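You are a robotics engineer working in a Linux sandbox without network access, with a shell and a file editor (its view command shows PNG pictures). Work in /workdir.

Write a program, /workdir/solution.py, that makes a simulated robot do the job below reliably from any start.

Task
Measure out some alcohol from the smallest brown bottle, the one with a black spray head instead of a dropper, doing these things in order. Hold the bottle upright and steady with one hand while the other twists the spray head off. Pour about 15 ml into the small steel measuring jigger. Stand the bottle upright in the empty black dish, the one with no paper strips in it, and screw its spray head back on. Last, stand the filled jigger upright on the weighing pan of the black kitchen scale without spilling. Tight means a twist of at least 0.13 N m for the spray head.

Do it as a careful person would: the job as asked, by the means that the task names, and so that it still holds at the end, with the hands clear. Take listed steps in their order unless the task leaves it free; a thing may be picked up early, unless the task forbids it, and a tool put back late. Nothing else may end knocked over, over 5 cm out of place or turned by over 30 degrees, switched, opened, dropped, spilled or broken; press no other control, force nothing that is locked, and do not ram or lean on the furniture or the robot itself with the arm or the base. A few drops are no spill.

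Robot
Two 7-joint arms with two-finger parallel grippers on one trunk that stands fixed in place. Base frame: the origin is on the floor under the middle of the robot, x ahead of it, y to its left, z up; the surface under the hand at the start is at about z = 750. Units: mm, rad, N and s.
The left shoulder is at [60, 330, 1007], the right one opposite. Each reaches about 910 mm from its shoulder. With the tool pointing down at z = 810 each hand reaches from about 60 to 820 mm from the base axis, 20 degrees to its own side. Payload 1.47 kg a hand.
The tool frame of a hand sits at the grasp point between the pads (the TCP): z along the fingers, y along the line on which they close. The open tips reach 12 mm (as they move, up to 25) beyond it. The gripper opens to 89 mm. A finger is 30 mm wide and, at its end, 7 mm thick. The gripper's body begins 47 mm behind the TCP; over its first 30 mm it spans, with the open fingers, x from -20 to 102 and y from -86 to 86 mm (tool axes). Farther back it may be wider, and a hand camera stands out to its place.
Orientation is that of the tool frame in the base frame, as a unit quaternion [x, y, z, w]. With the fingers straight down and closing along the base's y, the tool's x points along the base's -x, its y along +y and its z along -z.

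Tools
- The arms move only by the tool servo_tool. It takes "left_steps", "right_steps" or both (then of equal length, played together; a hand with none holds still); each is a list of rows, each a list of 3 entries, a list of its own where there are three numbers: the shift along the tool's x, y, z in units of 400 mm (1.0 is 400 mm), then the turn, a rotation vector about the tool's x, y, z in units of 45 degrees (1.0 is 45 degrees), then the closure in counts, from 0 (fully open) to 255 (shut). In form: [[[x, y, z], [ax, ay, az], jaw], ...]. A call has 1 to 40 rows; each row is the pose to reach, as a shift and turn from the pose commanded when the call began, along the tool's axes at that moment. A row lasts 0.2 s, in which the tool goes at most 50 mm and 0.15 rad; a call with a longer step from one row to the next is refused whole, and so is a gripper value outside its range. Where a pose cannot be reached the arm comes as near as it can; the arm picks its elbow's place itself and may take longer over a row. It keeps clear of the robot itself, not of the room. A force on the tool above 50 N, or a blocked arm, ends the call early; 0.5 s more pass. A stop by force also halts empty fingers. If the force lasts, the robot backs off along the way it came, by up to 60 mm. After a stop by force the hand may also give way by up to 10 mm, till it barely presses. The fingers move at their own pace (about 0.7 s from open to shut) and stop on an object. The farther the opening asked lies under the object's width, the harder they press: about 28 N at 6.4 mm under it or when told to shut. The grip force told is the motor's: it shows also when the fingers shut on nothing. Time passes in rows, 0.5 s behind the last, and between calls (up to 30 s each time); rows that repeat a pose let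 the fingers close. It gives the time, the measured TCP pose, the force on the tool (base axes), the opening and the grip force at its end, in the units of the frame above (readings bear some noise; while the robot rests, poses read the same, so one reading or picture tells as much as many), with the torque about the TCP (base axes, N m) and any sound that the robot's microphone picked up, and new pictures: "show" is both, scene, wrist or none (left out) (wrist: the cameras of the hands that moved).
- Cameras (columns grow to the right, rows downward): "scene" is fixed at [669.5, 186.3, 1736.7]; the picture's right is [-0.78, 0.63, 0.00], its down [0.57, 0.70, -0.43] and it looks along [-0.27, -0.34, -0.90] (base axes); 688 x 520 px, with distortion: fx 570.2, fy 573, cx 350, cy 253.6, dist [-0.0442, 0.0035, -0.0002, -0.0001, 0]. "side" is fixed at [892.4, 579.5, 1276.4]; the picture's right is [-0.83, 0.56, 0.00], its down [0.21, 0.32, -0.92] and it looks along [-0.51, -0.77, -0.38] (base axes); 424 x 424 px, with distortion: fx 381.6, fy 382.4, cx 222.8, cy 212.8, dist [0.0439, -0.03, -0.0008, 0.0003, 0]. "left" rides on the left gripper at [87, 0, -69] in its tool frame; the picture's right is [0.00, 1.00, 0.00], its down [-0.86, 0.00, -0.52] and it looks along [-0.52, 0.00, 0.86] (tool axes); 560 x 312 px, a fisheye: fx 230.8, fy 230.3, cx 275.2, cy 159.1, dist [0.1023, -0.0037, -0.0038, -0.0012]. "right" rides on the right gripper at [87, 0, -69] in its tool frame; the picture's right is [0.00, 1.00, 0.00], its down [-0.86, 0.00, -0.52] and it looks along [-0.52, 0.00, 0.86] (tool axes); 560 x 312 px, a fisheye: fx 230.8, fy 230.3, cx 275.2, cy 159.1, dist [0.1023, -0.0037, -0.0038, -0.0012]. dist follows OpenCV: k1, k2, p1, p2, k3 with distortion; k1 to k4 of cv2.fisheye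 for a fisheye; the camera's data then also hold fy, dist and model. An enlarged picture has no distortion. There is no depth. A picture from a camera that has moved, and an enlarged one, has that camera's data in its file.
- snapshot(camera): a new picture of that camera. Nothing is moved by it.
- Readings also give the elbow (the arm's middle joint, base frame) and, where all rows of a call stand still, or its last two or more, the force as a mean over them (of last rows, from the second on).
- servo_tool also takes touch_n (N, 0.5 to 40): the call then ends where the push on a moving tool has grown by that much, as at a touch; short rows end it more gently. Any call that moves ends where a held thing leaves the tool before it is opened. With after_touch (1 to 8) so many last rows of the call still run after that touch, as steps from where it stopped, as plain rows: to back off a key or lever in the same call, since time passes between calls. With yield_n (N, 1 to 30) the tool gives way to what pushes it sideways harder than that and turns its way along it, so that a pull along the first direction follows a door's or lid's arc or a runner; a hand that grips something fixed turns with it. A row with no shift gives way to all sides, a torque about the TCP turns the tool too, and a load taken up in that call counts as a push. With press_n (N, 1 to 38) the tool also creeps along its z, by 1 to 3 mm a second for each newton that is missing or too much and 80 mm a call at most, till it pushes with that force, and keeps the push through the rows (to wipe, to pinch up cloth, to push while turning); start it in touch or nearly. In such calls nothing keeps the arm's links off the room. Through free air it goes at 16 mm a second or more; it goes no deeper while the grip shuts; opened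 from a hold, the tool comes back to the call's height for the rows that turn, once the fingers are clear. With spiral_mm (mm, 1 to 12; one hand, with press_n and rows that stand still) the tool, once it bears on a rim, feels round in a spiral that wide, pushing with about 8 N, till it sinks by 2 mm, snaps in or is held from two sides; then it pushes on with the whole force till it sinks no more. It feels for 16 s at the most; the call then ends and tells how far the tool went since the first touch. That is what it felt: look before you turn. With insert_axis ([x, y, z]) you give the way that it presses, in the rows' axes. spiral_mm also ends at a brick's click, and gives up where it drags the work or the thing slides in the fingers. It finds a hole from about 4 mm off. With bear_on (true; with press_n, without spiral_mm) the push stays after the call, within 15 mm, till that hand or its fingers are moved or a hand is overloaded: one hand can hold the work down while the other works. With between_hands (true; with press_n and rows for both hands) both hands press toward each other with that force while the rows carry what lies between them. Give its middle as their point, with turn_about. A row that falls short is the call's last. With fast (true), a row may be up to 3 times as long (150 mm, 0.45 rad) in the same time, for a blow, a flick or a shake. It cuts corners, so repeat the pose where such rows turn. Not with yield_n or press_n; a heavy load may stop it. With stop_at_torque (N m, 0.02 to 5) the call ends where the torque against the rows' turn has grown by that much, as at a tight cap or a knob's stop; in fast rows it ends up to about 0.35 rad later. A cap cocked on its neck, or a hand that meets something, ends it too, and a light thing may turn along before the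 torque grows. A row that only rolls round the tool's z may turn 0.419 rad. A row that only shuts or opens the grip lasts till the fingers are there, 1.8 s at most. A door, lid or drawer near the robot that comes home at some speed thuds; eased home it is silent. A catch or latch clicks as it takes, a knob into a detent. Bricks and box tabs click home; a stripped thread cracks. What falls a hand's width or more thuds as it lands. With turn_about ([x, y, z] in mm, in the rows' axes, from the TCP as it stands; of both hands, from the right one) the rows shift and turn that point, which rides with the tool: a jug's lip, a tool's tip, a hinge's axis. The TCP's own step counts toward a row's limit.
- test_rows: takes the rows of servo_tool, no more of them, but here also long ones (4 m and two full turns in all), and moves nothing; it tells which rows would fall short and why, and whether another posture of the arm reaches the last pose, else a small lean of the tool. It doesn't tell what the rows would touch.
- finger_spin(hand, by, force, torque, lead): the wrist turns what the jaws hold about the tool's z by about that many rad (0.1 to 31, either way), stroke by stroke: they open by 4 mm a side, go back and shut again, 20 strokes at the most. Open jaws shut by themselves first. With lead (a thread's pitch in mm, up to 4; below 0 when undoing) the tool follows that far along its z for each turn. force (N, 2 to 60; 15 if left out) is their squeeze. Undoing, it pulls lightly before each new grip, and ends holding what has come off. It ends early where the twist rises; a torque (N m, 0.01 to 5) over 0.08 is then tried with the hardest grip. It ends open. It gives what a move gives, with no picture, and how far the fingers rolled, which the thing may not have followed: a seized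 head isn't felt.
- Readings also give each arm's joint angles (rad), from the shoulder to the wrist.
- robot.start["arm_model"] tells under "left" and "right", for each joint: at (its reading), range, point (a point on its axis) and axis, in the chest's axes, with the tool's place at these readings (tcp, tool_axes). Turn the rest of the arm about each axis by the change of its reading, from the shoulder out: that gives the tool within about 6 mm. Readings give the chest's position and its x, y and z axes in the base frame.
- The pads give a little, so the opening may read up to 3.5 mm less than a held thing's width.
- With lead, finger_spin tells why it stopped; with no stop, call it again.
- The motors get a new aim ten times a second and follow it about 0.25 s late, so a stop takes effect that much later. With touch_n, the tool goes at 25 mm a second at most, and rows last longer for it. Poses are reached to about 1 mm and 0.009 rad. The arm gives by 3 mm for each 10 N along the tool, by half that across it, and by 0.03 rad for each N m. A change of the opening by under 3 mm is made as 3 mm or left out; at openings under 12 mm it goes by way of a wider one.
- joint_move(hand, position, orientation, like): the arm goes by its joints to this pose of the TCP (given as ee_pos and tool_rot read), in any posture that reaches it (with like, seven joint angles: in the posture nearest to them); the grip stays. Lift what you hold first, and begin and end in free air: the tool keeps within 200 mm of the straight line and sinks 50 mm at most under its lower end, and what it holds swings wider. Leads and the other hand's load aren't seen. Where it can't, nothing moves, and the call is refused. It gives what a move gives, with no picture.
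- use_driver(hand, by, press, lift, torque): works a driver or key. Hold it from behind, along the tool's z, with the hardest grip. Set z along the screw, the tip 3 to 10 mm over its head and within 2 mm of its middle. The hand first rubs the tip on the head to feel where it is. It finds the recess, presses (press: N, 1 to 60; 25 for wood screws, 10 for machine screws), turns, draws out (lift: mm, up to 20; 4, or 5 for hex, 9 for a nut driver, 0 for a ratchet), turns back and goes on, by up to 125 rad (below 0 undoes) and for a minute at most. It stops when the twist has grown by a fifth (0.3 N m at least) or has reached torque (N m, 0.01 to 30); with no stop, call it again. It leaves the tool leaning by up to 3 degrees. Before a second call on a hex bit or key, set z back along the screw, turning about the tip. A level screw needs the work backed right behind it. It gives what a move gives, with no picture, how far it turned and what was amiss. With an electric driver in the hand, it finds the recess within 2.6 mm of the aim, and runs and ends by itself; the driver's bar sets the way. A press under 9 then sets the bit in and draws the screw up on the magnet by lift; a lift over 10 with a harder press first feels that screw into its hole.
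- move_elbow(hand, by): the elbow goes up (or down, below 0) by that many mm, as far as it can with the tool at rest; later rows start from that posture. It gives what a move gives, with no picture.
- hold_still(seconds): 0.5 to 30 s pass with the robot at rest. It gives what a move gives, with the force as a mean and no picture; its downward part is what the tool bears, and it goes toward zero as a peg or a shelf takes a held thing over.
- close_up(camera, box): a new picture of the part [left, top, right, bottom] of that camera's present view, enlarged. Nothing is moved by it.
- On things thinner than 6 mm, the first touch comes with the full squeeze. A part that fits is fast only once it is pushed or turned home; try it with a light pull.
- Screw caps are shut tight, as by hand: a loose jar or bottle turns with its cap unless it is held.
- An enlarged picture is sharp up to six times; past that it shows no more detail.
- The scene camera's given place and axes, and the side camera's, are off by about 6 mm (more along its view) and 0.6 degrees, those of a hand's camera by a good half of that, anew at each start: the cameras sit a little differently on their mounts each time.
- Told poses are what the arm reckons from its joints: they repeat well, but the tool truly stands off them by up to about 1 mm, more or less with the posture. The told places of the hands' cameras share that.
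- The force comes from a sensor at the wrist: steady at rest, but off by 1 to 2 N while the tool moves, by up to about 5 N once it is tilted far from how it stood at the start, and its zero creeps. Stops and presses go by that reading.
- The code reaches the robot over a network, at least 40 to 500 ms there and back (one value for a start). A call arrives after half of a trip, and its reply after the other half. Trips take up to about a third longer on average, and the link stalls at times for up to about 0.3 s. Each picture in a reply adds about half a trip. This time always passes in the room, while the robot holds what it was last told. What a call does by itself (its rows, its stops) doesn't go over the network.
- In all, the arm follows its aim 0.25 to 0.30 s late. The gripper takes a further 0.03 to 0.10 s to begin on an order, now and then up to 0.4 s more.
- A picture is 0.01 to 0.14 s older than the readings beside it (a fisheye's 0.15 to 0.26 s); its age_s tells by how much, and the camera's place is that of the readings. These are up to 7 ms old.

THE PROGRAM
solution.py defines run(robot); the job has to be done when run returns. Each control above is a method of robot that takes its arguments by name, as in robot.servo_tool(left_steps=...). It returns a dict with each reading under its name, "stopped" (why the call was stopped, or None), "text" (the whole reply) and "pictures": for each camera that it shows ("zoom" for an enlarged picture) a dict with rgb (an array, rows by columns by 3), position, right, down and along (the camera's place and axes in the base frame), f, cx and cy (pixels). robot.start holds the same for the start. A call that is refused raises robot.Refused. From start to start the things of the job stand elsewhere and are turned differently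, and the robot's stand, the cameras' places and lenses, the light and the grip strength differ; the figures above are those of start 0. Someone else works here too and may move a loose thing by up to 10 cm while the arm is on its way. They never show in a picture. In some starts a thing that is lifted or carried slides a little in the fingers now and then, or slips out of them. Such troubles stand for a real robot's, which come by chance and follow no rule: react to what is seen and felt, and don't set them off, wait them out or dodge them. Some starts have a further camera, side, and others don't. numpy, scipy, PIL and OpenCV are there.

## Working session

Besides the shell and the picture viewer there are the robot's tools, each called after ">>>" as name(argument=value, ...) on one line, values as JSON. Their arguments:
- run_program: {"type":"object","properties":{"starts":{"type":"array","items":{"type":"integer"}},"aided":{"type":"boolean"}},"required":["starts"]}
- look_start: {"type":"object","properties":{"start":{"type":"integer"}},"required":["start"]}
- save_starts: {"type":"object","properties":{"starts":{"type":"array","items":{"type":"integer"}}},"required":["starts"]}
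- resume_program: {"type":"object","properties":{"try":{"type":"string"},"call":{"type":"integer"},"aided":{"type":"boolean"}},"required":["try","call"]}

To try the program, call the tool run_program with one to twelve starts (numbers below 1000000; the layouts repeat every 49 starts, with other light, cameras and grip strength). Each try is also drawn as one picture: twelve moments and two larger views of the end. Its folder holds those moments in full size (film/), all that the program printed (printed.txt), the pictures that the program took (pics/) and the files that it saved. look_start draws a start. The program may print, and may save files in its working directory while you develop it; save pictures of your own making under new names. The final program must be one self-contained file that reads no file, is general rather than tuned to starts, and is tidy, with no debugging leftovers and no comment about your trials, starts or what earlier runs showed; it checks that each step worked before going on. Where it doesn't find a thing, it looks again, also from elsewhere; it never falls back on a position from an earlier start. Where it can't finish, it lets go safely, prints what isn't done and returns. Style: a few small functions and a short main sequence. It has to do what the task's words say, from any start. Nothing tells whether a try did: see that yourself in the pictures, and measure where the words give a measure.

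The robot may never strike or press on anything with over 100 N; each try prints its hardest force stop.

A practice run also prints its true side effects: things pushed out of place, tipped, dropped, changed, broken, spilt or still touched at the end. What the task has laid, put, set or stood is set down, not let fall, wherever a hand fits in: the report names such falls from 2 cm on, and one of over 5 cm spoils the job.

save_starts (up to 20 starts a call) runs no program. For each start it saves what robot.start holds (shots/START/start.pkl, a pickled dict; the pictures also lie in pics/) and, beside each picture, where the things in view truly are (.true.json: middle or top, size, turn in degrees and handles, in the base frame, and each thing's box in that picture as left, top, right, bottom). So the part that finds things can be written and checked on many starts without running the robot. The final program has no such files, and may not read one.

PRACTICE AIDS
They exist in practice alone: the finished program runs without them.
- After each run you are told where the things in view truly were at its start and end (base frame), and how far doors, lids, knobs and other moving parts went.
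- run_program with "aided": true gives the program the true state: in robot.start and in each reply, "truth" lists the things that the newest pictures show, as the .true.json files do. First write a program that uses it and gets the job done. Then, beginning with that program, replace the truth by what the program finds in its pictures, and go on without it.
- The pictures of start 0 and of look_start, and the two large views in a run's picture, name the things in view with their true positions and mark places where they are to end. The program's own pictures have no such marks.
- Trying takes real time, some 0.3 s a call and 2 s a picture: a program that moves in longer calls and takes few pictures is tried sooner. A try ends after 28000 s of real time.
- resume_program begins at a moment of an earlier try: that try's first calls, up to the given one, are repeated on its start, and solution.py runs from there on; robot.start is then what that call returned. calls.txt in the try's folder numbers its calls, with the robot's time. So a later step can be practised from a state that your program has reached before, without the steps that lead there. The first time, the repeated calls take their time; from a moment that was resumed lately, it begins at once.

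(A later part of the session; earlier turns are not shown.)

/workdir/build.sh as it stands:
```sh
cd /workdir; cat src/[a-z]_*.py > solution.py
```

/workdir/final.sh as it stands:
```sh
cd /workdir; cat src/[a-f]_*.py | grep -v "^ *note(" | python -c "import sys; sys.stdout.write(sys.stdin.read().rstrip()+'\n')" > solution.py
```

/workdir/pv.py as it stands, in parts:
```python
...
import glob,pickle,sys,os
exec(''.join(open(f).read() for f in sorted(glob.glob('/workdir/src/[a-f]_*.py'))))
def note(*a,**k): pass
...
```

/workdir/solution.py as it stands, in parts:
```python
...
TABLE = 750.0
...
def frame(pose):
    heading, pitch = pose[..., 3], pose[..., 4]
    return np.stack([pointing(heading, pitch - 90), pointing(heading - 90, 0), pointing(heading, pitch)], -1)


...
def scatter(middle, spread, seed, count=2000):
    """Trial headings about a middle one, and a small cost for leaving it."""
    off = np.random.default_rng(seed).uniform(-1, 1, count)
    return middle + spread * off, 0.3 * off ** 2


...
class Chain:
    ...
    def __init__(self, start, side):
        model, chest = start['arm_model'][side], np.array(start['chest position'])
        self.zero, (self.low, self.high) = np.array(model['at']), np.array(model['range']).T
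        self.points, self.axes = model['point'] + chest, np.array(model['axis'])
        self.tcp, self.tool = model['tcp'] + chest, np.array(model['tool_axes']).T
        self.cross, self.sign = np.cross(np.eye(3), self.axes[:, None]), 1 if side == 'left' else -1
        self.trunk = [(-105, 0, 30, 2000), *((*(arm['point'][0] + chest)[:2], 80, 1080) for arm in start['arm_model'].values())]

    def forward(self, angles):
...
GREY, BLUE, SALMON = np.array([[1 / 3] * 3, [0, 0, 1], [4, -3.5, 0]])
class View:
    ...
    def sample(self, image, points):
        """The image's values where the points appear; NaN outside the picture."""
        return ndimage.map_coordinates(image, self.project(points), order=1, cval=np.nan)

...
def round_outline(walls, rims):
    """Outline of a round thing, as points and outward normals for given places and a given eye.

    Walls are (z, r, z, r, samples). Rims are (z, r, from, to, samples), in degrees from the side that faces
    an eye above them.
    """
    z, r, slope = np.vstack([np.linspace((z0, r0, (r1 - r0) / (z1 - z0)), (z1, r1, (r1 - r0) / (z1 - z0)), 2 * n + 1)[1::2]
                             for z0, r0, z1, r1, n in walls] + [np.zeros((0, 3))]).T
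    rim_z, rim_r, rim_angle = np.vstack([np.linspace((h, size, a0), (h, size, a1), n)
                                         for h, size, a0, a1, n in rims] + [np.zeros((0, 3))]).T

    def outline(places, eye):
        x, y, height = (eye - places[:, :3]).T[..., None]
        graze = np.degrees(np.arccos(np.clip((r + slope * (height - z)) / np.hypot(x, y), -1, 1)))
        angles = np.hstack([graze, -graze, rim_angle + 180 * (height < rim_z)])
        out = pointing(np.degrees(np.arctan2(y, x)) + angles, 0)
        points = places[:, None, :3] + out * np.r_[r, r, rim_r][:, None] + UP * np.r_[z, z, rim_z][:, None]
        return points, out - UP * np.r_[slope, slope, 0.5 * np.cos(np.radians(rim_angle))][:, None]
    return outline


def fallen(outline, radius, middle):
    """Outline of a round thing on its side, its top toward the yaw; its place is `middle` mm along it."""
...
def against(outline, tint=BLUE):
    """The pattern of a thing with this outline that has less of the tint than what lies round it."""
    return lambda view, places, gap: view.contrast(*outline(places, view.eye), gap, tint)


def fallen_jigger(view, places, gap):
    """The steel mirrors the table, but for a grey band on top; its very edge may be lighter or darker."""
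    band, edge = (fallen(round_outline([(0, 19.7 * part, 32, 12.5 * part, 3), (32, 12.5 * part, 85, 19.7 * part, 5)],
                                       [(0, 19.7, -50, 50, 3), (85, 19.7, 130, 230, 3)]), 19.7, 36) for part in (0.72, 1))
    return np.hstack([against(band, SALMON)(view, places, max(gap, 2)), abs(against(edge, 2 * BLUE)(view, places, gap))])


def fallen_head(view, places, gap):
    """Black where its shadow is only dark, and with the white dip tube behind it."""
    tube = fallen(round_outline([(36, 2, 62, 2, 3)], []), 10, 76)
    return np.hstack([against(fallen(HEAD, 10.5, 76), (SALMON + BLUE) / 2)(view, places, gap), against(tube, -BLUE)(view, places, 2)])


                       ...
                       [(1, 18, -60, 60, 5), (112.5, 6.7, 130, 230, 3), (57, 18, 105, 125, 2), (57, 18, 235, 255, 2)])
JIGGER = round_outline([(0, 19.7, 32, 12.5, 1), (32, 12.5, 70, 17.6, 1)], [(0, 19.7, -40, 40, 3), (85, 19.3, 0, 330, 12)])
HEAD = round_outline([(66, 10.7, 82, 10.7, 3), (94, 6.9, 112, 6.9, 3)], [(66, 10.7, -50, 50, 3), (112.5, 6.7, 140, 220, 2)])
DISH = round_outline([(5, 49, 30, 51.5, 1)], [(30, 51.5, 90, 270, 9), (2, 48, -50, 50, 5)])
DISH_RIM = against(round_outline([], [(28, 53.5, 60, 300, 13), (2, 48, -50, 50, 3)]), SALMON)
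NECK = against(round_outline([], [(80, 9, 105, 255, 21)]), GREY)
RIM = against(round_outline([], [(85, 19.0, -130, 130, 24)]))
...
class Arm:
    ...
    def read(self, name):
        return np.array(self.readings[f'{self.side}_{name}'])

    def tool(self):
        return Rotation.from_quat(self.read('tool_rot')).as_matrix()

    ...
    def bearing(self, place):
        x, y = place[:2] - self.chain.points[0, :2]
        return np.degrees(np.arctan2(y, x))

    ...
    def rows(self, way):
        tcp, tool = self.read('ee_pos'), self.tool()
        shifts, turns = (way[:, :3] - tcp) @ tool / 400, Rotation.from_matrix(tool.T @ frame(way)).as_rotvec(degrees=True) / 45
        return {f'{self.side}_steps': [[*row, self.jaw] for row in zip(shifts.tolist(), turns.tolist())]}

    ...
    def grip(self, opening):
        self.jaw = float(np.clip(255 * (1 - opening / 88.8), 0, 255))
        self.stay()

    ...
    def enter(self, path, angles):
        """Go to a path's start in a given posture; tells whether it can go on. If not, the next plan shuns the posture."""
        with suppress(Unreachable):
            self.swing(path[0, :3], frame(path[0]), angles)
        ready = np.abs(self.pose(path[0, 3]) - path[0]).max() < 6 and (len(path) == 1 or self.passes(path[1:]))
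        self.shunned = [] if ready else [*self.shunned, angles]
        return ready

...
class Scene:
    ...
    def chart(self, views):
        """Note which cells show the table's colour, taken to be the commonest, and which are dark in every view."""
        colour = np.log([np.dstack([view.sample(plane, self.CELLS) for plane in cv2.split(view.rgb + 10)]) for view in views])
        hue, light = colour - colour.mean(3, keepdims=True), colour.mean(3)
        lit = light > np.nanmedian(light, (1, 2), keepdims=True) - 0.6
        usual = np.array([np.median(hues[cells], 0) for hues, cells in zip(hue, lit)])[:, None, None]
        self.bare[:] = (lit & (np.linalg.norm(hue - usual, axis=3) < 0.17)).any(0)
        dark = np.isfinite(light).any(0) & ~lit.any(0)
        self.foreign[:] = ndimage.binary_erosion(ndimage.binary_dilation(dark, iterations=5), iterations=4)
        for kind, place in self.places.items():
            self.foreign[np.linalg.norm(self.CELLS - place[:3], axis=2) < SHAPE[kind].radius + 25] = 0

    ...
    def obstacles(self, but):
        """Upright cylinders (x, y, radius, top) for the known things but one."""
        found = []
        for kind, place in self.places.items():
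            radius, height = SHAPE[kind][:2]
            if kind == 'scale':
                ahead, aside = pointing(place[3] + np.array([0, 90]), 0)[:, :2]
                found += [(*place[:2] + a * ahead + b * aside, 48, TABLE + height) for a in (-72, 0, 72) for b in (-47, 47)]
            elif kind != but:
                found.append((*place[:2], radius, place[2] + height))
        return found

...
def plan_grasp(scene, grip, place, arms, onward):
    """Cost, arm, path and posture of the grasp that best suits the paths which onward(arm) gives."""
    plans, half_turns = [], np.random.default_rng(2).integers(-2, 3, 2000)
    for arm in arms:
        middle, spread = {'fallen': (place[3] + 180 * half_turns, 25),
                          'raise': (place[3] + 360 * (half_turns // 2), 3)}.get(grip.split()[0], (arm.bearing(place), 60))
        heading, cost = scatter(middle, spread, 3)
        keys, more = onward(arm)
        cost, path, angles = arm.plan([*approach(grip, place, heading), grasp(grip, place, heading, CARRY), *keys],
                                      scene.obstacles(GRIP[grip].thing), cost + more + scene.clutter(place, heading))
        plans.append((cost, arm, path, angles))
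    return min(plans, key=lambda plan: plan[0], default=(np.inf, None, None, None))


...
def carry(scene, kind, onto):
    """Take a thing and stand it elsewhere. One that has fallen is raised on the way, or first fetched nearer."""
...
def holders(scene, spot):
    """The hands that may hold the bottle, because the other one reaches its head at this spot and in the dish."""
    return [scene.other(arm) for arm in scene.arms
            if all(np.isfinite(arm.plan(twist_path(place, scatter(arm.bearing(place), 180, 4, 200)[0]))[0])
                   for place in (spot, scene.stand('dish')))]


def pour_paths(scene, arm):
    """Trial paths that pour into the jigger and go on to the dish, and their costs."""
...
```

```bash
cd /workdir && cat solution.py | sed -n 790,1130p
```

```text
    arm.move(high)
    return seen


def draw_back(arm):
    """Open the hand and get it clear of what may be next to it."""
    pose = arm.pose()
    arm.grip(60)
    arm.move(pose + [*(30 * UP - 70 * pointing(*pose[3:])), 0, 0], [*pose[:2], TABLE + 260, *pose[3:]], step=20)
    arm.grip(90)


def carry(scene, kind, onto):
    """Take a thing and stand it elsewhere. One that has fallen is raised on the way, or first fetched nearer."""
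    def take_for(grip, held, target):
        return take(scene, grip, scene.arms, lambda arm: put_paths(scene, arm, held, target)), held, target

    for _ in range(12):
        try:
            arm, held, target = take_for(kind if kind in scene.places else 'raise ' + kind, kind, onto)
        except Unreachable:
            if kind in scene.places:
                raise
            arm, held, target = take_for('fallen ' + kind, 'fallen ' + kind, scene.free_spots('fallen ' + kind)[0])
        if not arm:
            continue
        for form in (kind, 'fallen ' + kind):
            scene.places.pop(form, None)
        try:
            arm.shift(UP * CARRY, step=8)
            place = set_down(scene, arm, held, target)
        except Slipped:
            draw_back(arm)
            scene.search(arm, held, arm.pose())
            continue
        if not let_go(scene, arm, held, place):
            scene.search(arm, held, place)
        elif held == kind:
            return arm
    raise Failed(f'could not carry the {kind}')


# ---------------------------------------------------------------- the steps of the job

def twist_path(place, heading):
    return [grasp('twist', place, heading + turn, up) for turn, up in ((0, 150), (STROKE, 0), (-STROKE, 0), (0, 150))]


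def come_over(twister, place, heading):
    """Bring the hand over the bottle. It takes its posture off to the side, so as not to swing into the other arm."""
    keys = twist_path(place, heading)
    twister.travel([*(keys[0][:3] + twister.home[:3]) / 2, *keys[0][3:]], *keys)
    twister.move(keys[0], step=25)


def holders(scene, spot):
    """The hands that may hold the bottle, because the other one reaches its head at this spot and in the dish."""
    return [scene.other(arm) for arm in scene.arms
            if all(np.isfinite(arm.plan(twist_path(place, scatter(arm.bearing(place), 180, 4, 200)[0]))[0])
                   for place in (spot, scene.stand('dish')))]


def pour_paths(scene, arm):
    """Trial paths that pour into the jigger and go on to the dish, and their costs."""
    jigger = scene.places['jigger']
    heading, cost = scatter(arm.bearing(jigger), 60, 5)
    keys, more = put_paths(scene, arm, 'bottle', 'dish')
    tilts = [pouring(jigger, heading, tilt) for tilt in (60, 75, 100, 60, 45, 0)]
    return [viewpoint('bottle', jigger, heading), poised(jigger, heading), *tilts, *keys], cost + more


def place_bottle(scene):
    """Stand the shut bottle on the free spot that best suits the steps to come."""
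    spots = scene.free_spots('bottle')
    costs = [plan_grasp(scene, 'bottle', spot, holders(scene, spot), lambda arm: pour_paths(scene, arm))[0] + 0.15 * rank
             for rank, spot in enumerate(spots)]
    carry(scene, 'bottle', spots[np.argmin(costs)])


def hold_bottle(scene, arm=None):
    """Take hold of the standing bottle so that it can be poured from; gives the hand that has it."""
    for _ in range(6):
        if 'bottle' not in scene.places:
            raise Unreachable('the bottle has fallen over')
        arms = [arm] if arm else holders(scene, scene.places['bottle'])
        if holder := take(scene, 'bottle', arms, lambda arm: pour_paths(scene, arm)):
            return holder
    raise Unreachable('could not take hold of the bottle')


def lay_out(scene):
    """Bring the jigger and the bottle to where both hands can work on them; gives the hand that holds the bottle."""
    try:
        carry(scene, 'jigger', scene.free_spots('jigger')[0])
    except Unreachable:  # the bottle may be in the way
        place_bottle(scene)
        carry(scene, 'jigger', scene.free_spots('jigger')[0])
    for _ in range(3):
        place_bottle(scene)
        with suppress(Unreachable):
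            return hold_bottle(scene)
    raise Failed('found no place where one hand can hold the bottle and the other its head')


def grip_head(twister, place, heading, up):
    """Grip the spray head from above where it sits on the bottle; tells whether it is there."""
    twister.grip(40)
    twister.move(grasp('twist', place, heading, 40), step=15)
    twister.move(grasp('twist', place, heading, up), step=4, touch_n=8)
    twister.grip(0)
    return twister.holds('twist')


def roll(twister, place, heading, up, **feel):
    """Turn the hand about its own axis, wherever that has settled, to this heading and height."""
    return twister.move(grasp('twist', [*twister.pose()[:2], place[2]], heading, up), **feel)


def next_stroke(twister, place, heading, up):
    twister.grip(32)
    roll(twister, place, heading, up)
    twister.grip(0)
    if not twister.holds('twist'):
        raise Failed('lost the grip on the spray head')


def unscrew(scene, holder):
    """Twist the spray head till it gives to a light pull, lift it out and wait with it at the side."""
    twister, heading, place = scene.other(holder), holder.pose()[3], scene.places['bottle']
    come_over(twister, place, heading)
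    if not grip_head(twister, place, heading - STROKE, 0):
        raise Failed('missed the spray head')
    for stroke in range(1, 13):
        try:
            roll(twister, place, heading + STROKE, 0.7 * stroke)
            if stroke > 4:
                before = twister.pose()[2]
                twister.shift(UP * 12, step=1.5, touch_n=3)
                if twister.pose()[2] > before + 4:
                    twister.move(grasp('twist', place, heading, 30), grasp('twist', place, heading, 150), step=10)
                    break
            next_stroke(twister, place, heading - STROKE, 0.7 * stroke)
        except Slipped:
            if not grip_head(twister, place, heading - STROKE, 4):
                draw_back(twister)
                break
    else:
        raise Failed('the spray head does not come off')
    twister.park()


def has_slid(holder):
    """Tells whether the open bottle's neck is seen lower in the hand than it should be."""
    due, tcp = grasp('bottle', np.zeros(3), 0), holder.read('ee_pos')
    turn = frame(due) @ holder.tool().T
    view = holder.zoom(tcp + (70 * UP - due[:3]) @ turn, 35)
    view.eye, view.axes = due[:3] + turn @ (view.eye - tcp), view.axes @ turn.T
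    score, foot = fit(NECK, view, -18 * UP, [0, 2, 22], [1, 0.3])
    return score > 0.5 and foot[2] < -6


def pour(scene, holder):
    """Tilt the bottle little by little over the jigger, till the level in it is right.

    Tells whether it did; it does not begin if the bottle has slid in the hand or the jigger is gone.
    """
    heading = bring(scene, holder, 'bottle', 'jigger', lambda: pour_paths(scene, holder))
    holder.move(poised(scene.places['jigger'], heading), step=25, turn=5)
    if has_slid(holder) or not scene.sight(holder, 'jigger'):
        holder.move(viewpoint('bottle', scene.places['jigger'], heading), step=25, turn=5)
        return False
    jigger, tilt, volume = scene.places['jigger'], 57, 0
    while volume < 13.5 and tilt < 110:
        tilt += 1 if volume else 2
        holder.move(pouring(jigger, heading, tilt), step=15, turn=2)
        volume = measure(holder, jigger)
        if volume > 12.3:  # stop the flow, and see what has run in by then
            holder.move(pouring(jigger, heading, tilt - 8))
            holder.stay()
            volume = measure(holder, jigger)
    holder.move(*(pouring(jigger, heading, back) for back in (60, 45, 0)))
    return True


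def decant(scene, holder):
    """Pour from the open bottle and stand it in the dish. One that slides in the hand is stood and taken anew."""
    poured = False
    for _ in range(4):
        spot = scene.places.pop('bottle')
        try:
            holder.shift(UP * CARRY, step=8)
            poured = poured or pour(scene, holder)
            place = set_down(scene, holder, 'bottle', 'dish' if poured else spot)
            if poured:
                return
            let_go(scene, holder, 'bottle', place)
        except Slipped:
            draw_back(holder)
            scene.search(holder, 'bottle', holder.pose())
        hold_bottle(scene, holder)
    raise Failed('the bottle does not stay in the hand')


def steady(holder, place):
    """Let the bottle settle upright between the fingers, and hold it again."""
    holder.grip(54)
    holder.move(grasp('bottle', place, holder.pose()[3]), step=15)
    holder.grip(0)
    if not holder.holds('bottle'):
        raise Failed('lost hold of the bottle')


def find_neck(holder, place):
    """The fingers centre the bottle sideways; how deep it lies in them shows only where the neck stands out."""
    view = holder.zoom(place[:3] + UP * 80, 25)
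    ahead, aside = np.c_[pointing(holder.pose()[3] + np.array([0, 90]), 0), [0, 0]]
    places = place + grid(0, [4, 1.25], 0.25).reshape(-1, 2) @ [ahead, aside]
    scores = match(NECK, [view], places, 0.5)
    return places[scores.argmax()] if scores.max() > 0.6 else place


def seat_collar(twister, place, heading):
    """Feel round the neck's rim; tells whether the collar sank onto the thread."""
    seat = grasp('twist', place, heading, 6)[2]
    for offset in PROBES[1:7:2]:
        rim = twister.pose()[2]
        if rim > seat:
            twister.stay(press_n=5, spiral_mm=3)
        if twister.pose()[2] < max(rim - 5, seat):
            return True
        twister.shift(UP * 8)
        twister.move(grasp('twist', place + offset, heading, 22), step=5)
        lower(twister, 'twist', place + offset, heading)
    return False


def tighten(twister, place, heading):
    """Screw the seated head on; tells whether it got tight."""
    turned = 0
    for _ in range(12):
        up = twister.pose()[2] - grasp('twist', place, heading)[2]
        tight = roll(twister, place, heading - STROKE, up - 0.5, turn=4, stop_at_torque=0.3)
        turned += heading + STROKE - twister.pose(heading)[3]
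        if tight and turned > 200:
            return True
        if tight:  # too soon, so it is cocked and has to be backed off
            next_stroke(twister, place, heading - STROKE, 1.5)
            roll(twister, place, heading + STROKE, 1.5)
        else:
            next_stroke(twister, place, heading + STROKE, 1.5)
    return False


def fetch_head(scene, holder, place):
    """Leave the bottle for a while, pick up the fallen spray head and put it on the neck."""
    twister, poses = scene.other(holder), approach('bottle', place, holder.pose()[3])
    let_go(scene, holder, 'bottle', place)
    holder.park()
    scene.places['bottle'] = place
    scene.search(twister, 'head', twister.read('lost_at'))
    carry(scene, 'head', place)
    twister.park()
    holder.travel(*poses)
    holder.move(poses[1])


def close_bottle(scene, holder):
    """Screw the spray head back on the bottle and leave that standing."""
    twister, heading = scene.other(holder), holder.pose()[3]
    steady(holder, scene.places['bottle'])
    place = find_neck(holder, scene.places['bottle'])
    for _ in range(4):
        come_over(twister, place, heading)
        held = tight = False
        with suppress(Slipped):
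            if twister.loaded():
                held = thread_tube(twister, 'twist', place, heading + STROKE) < 15 and twister.holds('twist')
        held = held or grip_head(twister, place, heading + STROKE, 3)
        with suppress(Slipped):
            tight = held and seat_collar(twister, place, heading + STROKE) and tighten(twister, place, heading)
        twister.grip(45)
        twister.move(grasp('twist', place, twister.pose()[3], 150))
        twister.grip(90)
        twister.park()
        if tight:
            if not let_go(scene, holder, 'bottle', place):
                print('The shut bottle was let go in the dish, but is not seen standing there.')
            return
        if not held:
            fetch_head(scene, holder, place)
        steady(holder, place)
    raise Failed('the spray head does not get tight')


def weigh(scene):
    """Stand the jigger on the scale, and check what is in it."""
    arm = carry(scene, 'jigger', 'scale')
    volume = measure(arm, scene.places['jigger'])
    if abs(volume - 15) > 3:
        raise Failed(f'the jigger holds about {volume:.0f} ml')


def give_up(scene, arm):
    """Set down what the hand holds, if it can be on a free spot, and get clear."""
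    for grip in ('bottle', 'jigger'):
        with suppress(Failed):
            if arm.holds(grip) and arm.pose()[2] > TABLE + 70:
                arm.shift(UP * 40)
                set_down(scene, arm, grip, scene.free_spots(grip)[0])
    with suppress(Failed):
        if arm.pose()[2] > TABLE + 200:
            arm.park()
        if arm.loaded():
            arm.shift(UP * (TABLE - arm.pose()[2]), step=4, touch_n=3)
    with suppress(Failed):
        if arm.pose()[2] < TABLE + 200:
            draw_back(arm)
        arm.park()


def run(robot):
    scene = Scene(robot)
    undone = ['twisting the spray head off', 'pouring and standing the bottle in the dish', 'screwing the spray head on',
              'standing 15 ml on the scale']
    try:
        scene.survey()
        holder = lay_out(scene)
        for step in (unscrew, decant, close_bottle):
            step(scene, holder)
            undone.pop(0)
        weigh(scene)
        for arm in scene.arms:
            arm.park()
    except Failed as reason:
        print(f'Not done: {"; ".join(undone)} ({reason}).')
        for arm in sorted(scene.arms, key=lambda arm: -arm.pose()[2]):
            give_up(scene, arm)
```

```bash
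cd /workdir && cat ed.py && cp -r src src_old63 && cat > /tmp/wrap.py <<'EOF'
import glob
def sub(old, new):
    hits = [f for f in glob.glob('/workdir/src/[a-f]_*.py') if old in open(f).read()]
    assert len(hits) == 1, (hits, old)
    s = open(hits[0]).read()
    assert s.count(old) == 1, old
    open(hits[0], 'w').write(s.replace(old, new))

sub("""        self.trunk = [(-105, 0, 30, 2000), *((*(arm['point'][0] + chest)[:2], 80, 1080) for arm in start['arm_model'].values())]
""", """        shoulders = [arm['point'][0] + chest for arm in start['arm_model'].values()]
        self.trunk = [(-105, 0, 30, 2000), *((x, y, 80, 1080) for x, y, _ in shoulders)]
""")
sub("""    z, r, slope = np.vstack([np.linspace((z0, r0, (r1 - r0) / (z1 - z0)), (z1, r1, (r1 - r0) / (z1 - z0)), 2 * n + 1)[1::2]
                             for z0, r0, z1, r1, n in walls] + [np.zeros((0, 3))]).T
""", """    z, r, slope = np.vstack([np.c_[np.linspace((z0, r0), (z1, r1), 2 * n + 1)[1::2], [(r1 - r0) / (z1 - z0)] * n]
                             for z0, r0, z1, r1, n in walls] + [np.zeros((0, 3))]).T
""")
sub("""    band, edge = (fallen(round_outline([(0, 19.7 * part, 32, 12.5 * part, 3), (32, 12.5 * part, 85, 19.7 * part, 5)],
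                                       [(0, 19.7, -50, 50, 3), (85, 19.7, 130, 230, 3)]), 19.7, 36) for part in (0.72, 1))
    return np.hstack([against(band, SALMON)(view, places, max(gap, 2)), abs(against(edge, 2 * BLUE)(view, places, gap))])
""", """    def outline(part):
        walls = [(0, 19.7 * part, 32, 12.5 * part, 3), (32, 12.5 * part, 85, 19.7 * part, 5)]
        return fallen(round_outline(walls, [(0, 19.7, -50, 50, 3), (85, 19.7, 130, 230, 3)]), 19.7, 36)

    band, edge = against(outline(0.72), SALMON), against(outline(1), 2 * BLUE)
    return np.hstack([band(view, places, max(gap, 2)), abs(edge(view, places, gap))])
""")
sub("""    tube = fallen(round_outline([(36, 2, 62, 2, 3)], []), 10, 76)
    return np.hstack([against(fallen(HEAD, 10.5, 76), (SALMON + BLUE) / 2)(view, places, gap), against(tube, -BLUE)(view, places, 2)])
""", """    head = against(fallen(HEAD, 10.5, 76), (SALMON + BLUE) / 2)
    tube = against(fallen(round_outline([(36, 2, 62, 2, 3)], []), 10, 76), -BLUE)
    return np.hstack([head(view, places, gap), tube(view, places, 2)])
""")
sub("""JIGGER = round_outline([(0, 19.7, 32, 12.5, 1), (32, 12.5, 70, 17.6, 1)], [(0, 19.7, -40, 40, 3), (85, 19.3, 0, 330, 12)])
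HEAD = round_outline([(66, 10.7, 82, 10.7, 3), (94, 6.9, 112, 6.9, 3)], [(66, 10.7, -50, 50, 3), (112.5, 6.7, 140, 220, 2)])
""", """JIGGER = round_outline([(0, 19.7, 32, 12.5, 1), (32, 12.5, 70, 17.6, 1)],
                       [(0, 19.7, -40, 40, 3), (85, 19.3, 0, 330, 12)])
HEAD = round_outline([(66, 10.7, 82, 10.7, 3), (94, 6.9, 112, 6.9, 3)],
                     [(66, 10.7, -50, 50, 3), (112.5, 6.7, 140, 220, 2)])
""")
sub("""        shifts, turns = (way[:, :3] - tcp) @ tool / 400, Rotation.from_matrix(tool.T @ frame(way)).as_rotvec(degrees=True) / 45
""", """        shifts = (way[:, :3] - tcp) @ tool / 400
        turns = Rotation.from_matrix(tool.T @ frame(way)).as_rotvec(degrees=True) / 45
""")
sub('''"""Go to a path's start in a given posture; tells whether it can go on. If not, the next plan shuns the posture."""''',
    '''"""Go to a path's start in a given posture; tells whether it can go on. If not, that posture is shunned."""''')
sub("""        colour = np.log([np.dstack([view.sample(plane, self.CELLS) for plane in cv2.split(view.rgb + 10)]) for view in views])
""", """        colour = np.log([np.dstack([view.sample(plane, self.CELLS) for plane in cv2.split(view.rgb + 10)])
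                         for view in views])
""")
sub("""                found += [(*place[:2] + a * ahead + b * aside, 48, TABLE + height) for a in (-72, 0, 72) for b in (-47, 47)]
""", """                found += [(*place[:2] + a * ahead + b * aside, 48, TABLE + height)
                          for a in (-72, 0, 72) for b in (-47, 47)]
""")
sub("""        middle, spread = {'fallen': (place[3] + 180 * half_turns, 25),
                          'raise': (place[3] + 360 * (half_turns // 2), 3)}.get(grip.split()[0], (arm.bearing(place), 60))
        heading, cost = scatter(middle, spread, 3)
""", """        lying = {'fallen': (place[3] + 180 * half_turns, 25), 'raise': (place[3] + 360 * (half_turns // 2), 3)}
        heading, cost = scatter(*lying.get(grip.split()[0], (arm.bearing(place), 60)), 3)
""")
sub("""    costs = [plan_grasp(scene, 'bottle', spot, holders(scene, spot), lambda arm: pour_paths(scene, arm))[0] + 0.15 * rank
             for rank, spot in enumerate(spots)]
    carry(scene, 'bottle', spots[np.argmin(costs)])
""", """    costs = [plan_grasp(scene, 'bottle', spot, holders(scene, spot), lambda arm: pour_paths(scene, arm))[0]
             for spot in spots]
    carry(scene, 'bottle', spots[np.argmin(costs + 0.15 * np.arange(len(spots)))])
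""")
sub("""    undone = ['twisting the spray head off', 'pouring and standing the bottle in the dish', 'screwing the spray head on',
              'standing 15 ml on the scale']
""", """    undone = ['twisting the spray head off', 'pouring and standing the bottle in the dish',
              'screwing the spray head on', 'standing 15 ml on the scale']
""")
EOF
python /tmp/wrap.py; sh final.sh; awk 'length>120{print FILENAME": "FNR}' solution.py; python -c "import solution"; wc -l solution.py; grep -n "note(" src/[a-f]*.py | head -60
```

```text
def sub(path, old, new):
    path = '/workdir/src/' + path
    s = open(path).read()
    assert s.count(old) == 1, (path, old[:50], s.count(old))
    open(path, 'w').write(s.replace(old, new))
def between(path, a, b, new):
    path = '/workdir/src/' + path
    s = open(path).read()
    i, j = s.index(a), s.index(b)
    open(path, 'w').write(s[:i] + new + s[j:])
1135 solution.py
src/c_vision.py:169:    note('rough', kind, *[(score, place[[0, 1, 3]]) for score, place in zip(scores[peaks][best], places[peaks][best])], pictures=views)
src/c_vision.py:185:    note('level', _, place, level, marks.max(), pictures=[view])
src/e_scene.py:21:        note('fine', kind, score, seen, pictures=[view])
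src/e_scene.py:49:            note('lookout', pictures=seen[-2:])
src/f_job.py:27:    note('plan', grip, place, [(c, a.side, h[0, 3]) for c, a, h, _ in plans])
src/f_job.py:67:        note('bring', kind, cost, path[1], path[0, 3])
src/f_job.py:281:    note('slid', score, foot, pictures=[view])
src/f_job.py:300:        note('pour', tilt, volume)
src/f_job.py:305:            note('pour', tilt - 8, volume)
src/f_job.py:344:    note('neck', 'bottle', scores.max(), places[scores.argmax()], place, pictures=[view])
src/f_job.py:370:        note('turned', turned, tight)
src/f_job.py:426:    note('final', volume)
src/f_job.py:463:        note('FAILED', str(reason))
```

```bash
cd /workdir && cat src/z_dev.py; cat ev.py; sh build.sh; ls
```

```text
# ---------------------------------------------------------------- development only
np.set_printoptions(precision=1, suppress=True, linewidth=200)
LOG = open('log.txt', 'w', buffering=1)
TRUE, SAVED = {}, []
SHORT = {'spray bottle': 'bottle', 'jigger': 'jigger', 'empty dish': 'dish', 'kitchen scale': 'scale', 'spray head': 'head'}


def tidy(x):
    if isinstance(x, (list, tuple)):
        return '(' + ' '.join(tidy(y) for y in x) + ')'
    return f'{x:.2f}' if isinstance(x, (float, np.floating)) else str(x)


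def note(*words, pictures=()):
    import pickle
    kind = next((w.split()[-1] for w in words if isinstance(w, str) and w.split()[-1] in TRUE), None)
    if pictures:
        SAVED.append(0)
        pickle.dump((words, dict(TRUE), [(v.picture, v.eye - v.picture['position']) for v in pictures]), open(f'view{len(SAVED):03d}.pkl', 'wb'))
    if words[0] not in ('look', 'lookout'):
        print('#', *map(tidy, words), *(['| true', TRUE[kind]] if kind else []), *([f'v{len(SAVED)}'] if pictures else []), file=LOG)


class Spy:
    def __init__(self, robot):
        self.robot, self.start, self.Refused, self.count = robot, robot.start, robot.Refused, 0
        self.truth(robot.start)

    def truth(self, reply):
        out = ''
        for t in reply.get('truth', []):
            if t['name'] in SHORT:
                now = [int(v) for v in (*t['centre'][:2], t['foot_top_z'][0], t.get('tilt', 0), t.get('yaw', 0))]
                if TRUE.get(SHORT[t['name']]) != now:
                    out += f" {SHORT[t['name']]}{now}"
                TRUE[SHORT[t['name']]] = now
        return out

    def __getattr__(self, name):
        def call(**k):
            try:
                r = getattr(self.robot, name)(**k)
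            except self.Refused as e:
                print('# refused', name, np.array(k.get('position', 0)), np.array(k.get('like', 0)), e, file=LOG)
                raise
            self.count += 1
            side = k.get('hand') or k.get('camera') or ('left' if 'left_steps' in k else 'right')
            if name == 'test_rows':
                print(self.count, None, side[0], name[:5], r['text'][:400].replace('\n', ' / '), file=LOG)
            elif name in ('snapshot', 'close_up'):
                print(self.count, r.get('t'), side[0], name[:5], self.truth(r), file=LOG)
            else:
                g = lambda key: np.array(r[f'{side}_{key}'])
                R = Rotation.from_quat(g('tool_rot')).as_matrix()
                angles = np.degrees([np.arctan2(R[0, 1], -R[1, 1]), np.arctan2(-R[2, 2], R[2, 0])])
                odd = [key[:60] for key in r if key not in self.start and 'mean' not in key and 'allow' not in key and 'stopped in' not in key and key != 'truth']
                print(self.count, r['t'], side[0], name[:5], np.r_[g('ee_pos'), angles], 'F', g('ft_force'), 'Tz', g('wrist_torque')[2], 'w', g('opening'),
                      'q', g('joint angles'), (r['stopped'] or '')[:70], *odd, self.truth(r), file=LOG)
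            return r
        return call


job = run


def run(robot):
    try:
        job(Spy(robot))
    except Failed as error:
        print('FAILED', error)
        note('FAILED', str(error))
    if 'scale' in TRUE and 'scene' in robot.start['pictures']:
        import pickle
        first = robot.start['pictures']['scene']
        row, column = View(first).project(np.array([TRUE['scale'][0] - 40, TRUE['scale'][1], 770.]))
        box = np.clip([column - 65, row - 65, column + 65, row + 65], 0, [first['rgb'].shape[1], first['rgb'].shape[0]] * 2)
        cv2.imwrite('display.png', robot.close_up(camera='scene', box=box.astype(int).tolist())['pictures']['zoom']['rgb'][..., ::-1])
"""events of a run: python ev.py 44 ; also sheets the displays to v/d.png"""
import sys,re,glob,cv2,numpy as np
ims=[]
for d in sorted(glob.glob('/workdir/runs/%03d_*'%int(sys.argv[1])),key=lambda d:int(d.split('start')[1])):
    L=open(d+'/log.txt').read().splitlines(); ev=[]; n=0; pours=[]; turned=''
    for l in L:
        if l[0]!='#':
            n=l.split()[0]
            if 'held thing left' in l: ev.append(f'{n}:LOSS')
            if 'heard' in l: ev.append(f'{n}:heard')
            if 'stopped in' in l and re.search('50 N|block|short',l): ev.append(f'{n}:'+l.split('stopped in')[1][:50])
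        elif l.startswith('# pour'): pours.append(l.split()[2:])
        elif l.startswith('# turned'): turned=l.split()[2]
        elif l.startswith('# slid'):
            z=float(l.split(']')[0].split()[-1]); ev.append(f'slid({l.split()[2]},{z})')
        elif l.startswith(('# final','# FAILED')): ev.append(l[2:].split('|')[0])
        elif l.startswith('# rough') and int(n)>24: ev.append(f'{n}:search '+l.split('(')[0].split('|')[0][8:].strip())
    print(d.split('start')[1],'|',' '.join(ev),'| pour',pours[-1][0] if pours else '',[round(float(p[1]),1) for p in pours[-4:]],'turned',turned)
    im=cv2.imread(d+'/display.png')
    if im is not None:
        im=cv2.resize(im,(250,250),interpolation=cv2.INTER_AREA); cv2.putText(im,d.split('start')[1],(4,20),0,0.7,(255,255,0),2); ims.append(im)
if ims:
    ims+=[ims[0]*0]*(-len(ims)%6); cv2.imwrite('/workdir/v/d.png',np.vstack([np.hstack(ims[i:i+6]) for i in range(0,len(ims),6)]))
ana.py
body.py
body_nudge.py
body_rec.py
build.sh
e1.py
e2.py
e3.py
e55.py
e55b.py
e56.py
e57.py
e58.py
e59.py
ed.py
ev.py
exp.sh
final.sh
lg.py
lib0.py
lib1.py
log.txt
mont.py
pics
pv.py
runs
shots
solution.py
src
src_old29
src_old31
src_old38
src_old44
src_old47
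src_old54
src_old63
start0
t1.py
t10.py
t11.py
t12.py
t13.py
t14.py
t15.py
t16.py
t17.py
t18.py
t19.py
t2.py
t20.py
t21.py
t22.py
t23.py
t24.py
t25.py
t26.py
t27.py
t28.py
t29.py
t3.py
t31.py
t32.py
t33.py
t34.py
t35.py
t36.py
t4.py
t5.py
t6.py
t7.py
t8.py
t9.py
v
vis.py
```

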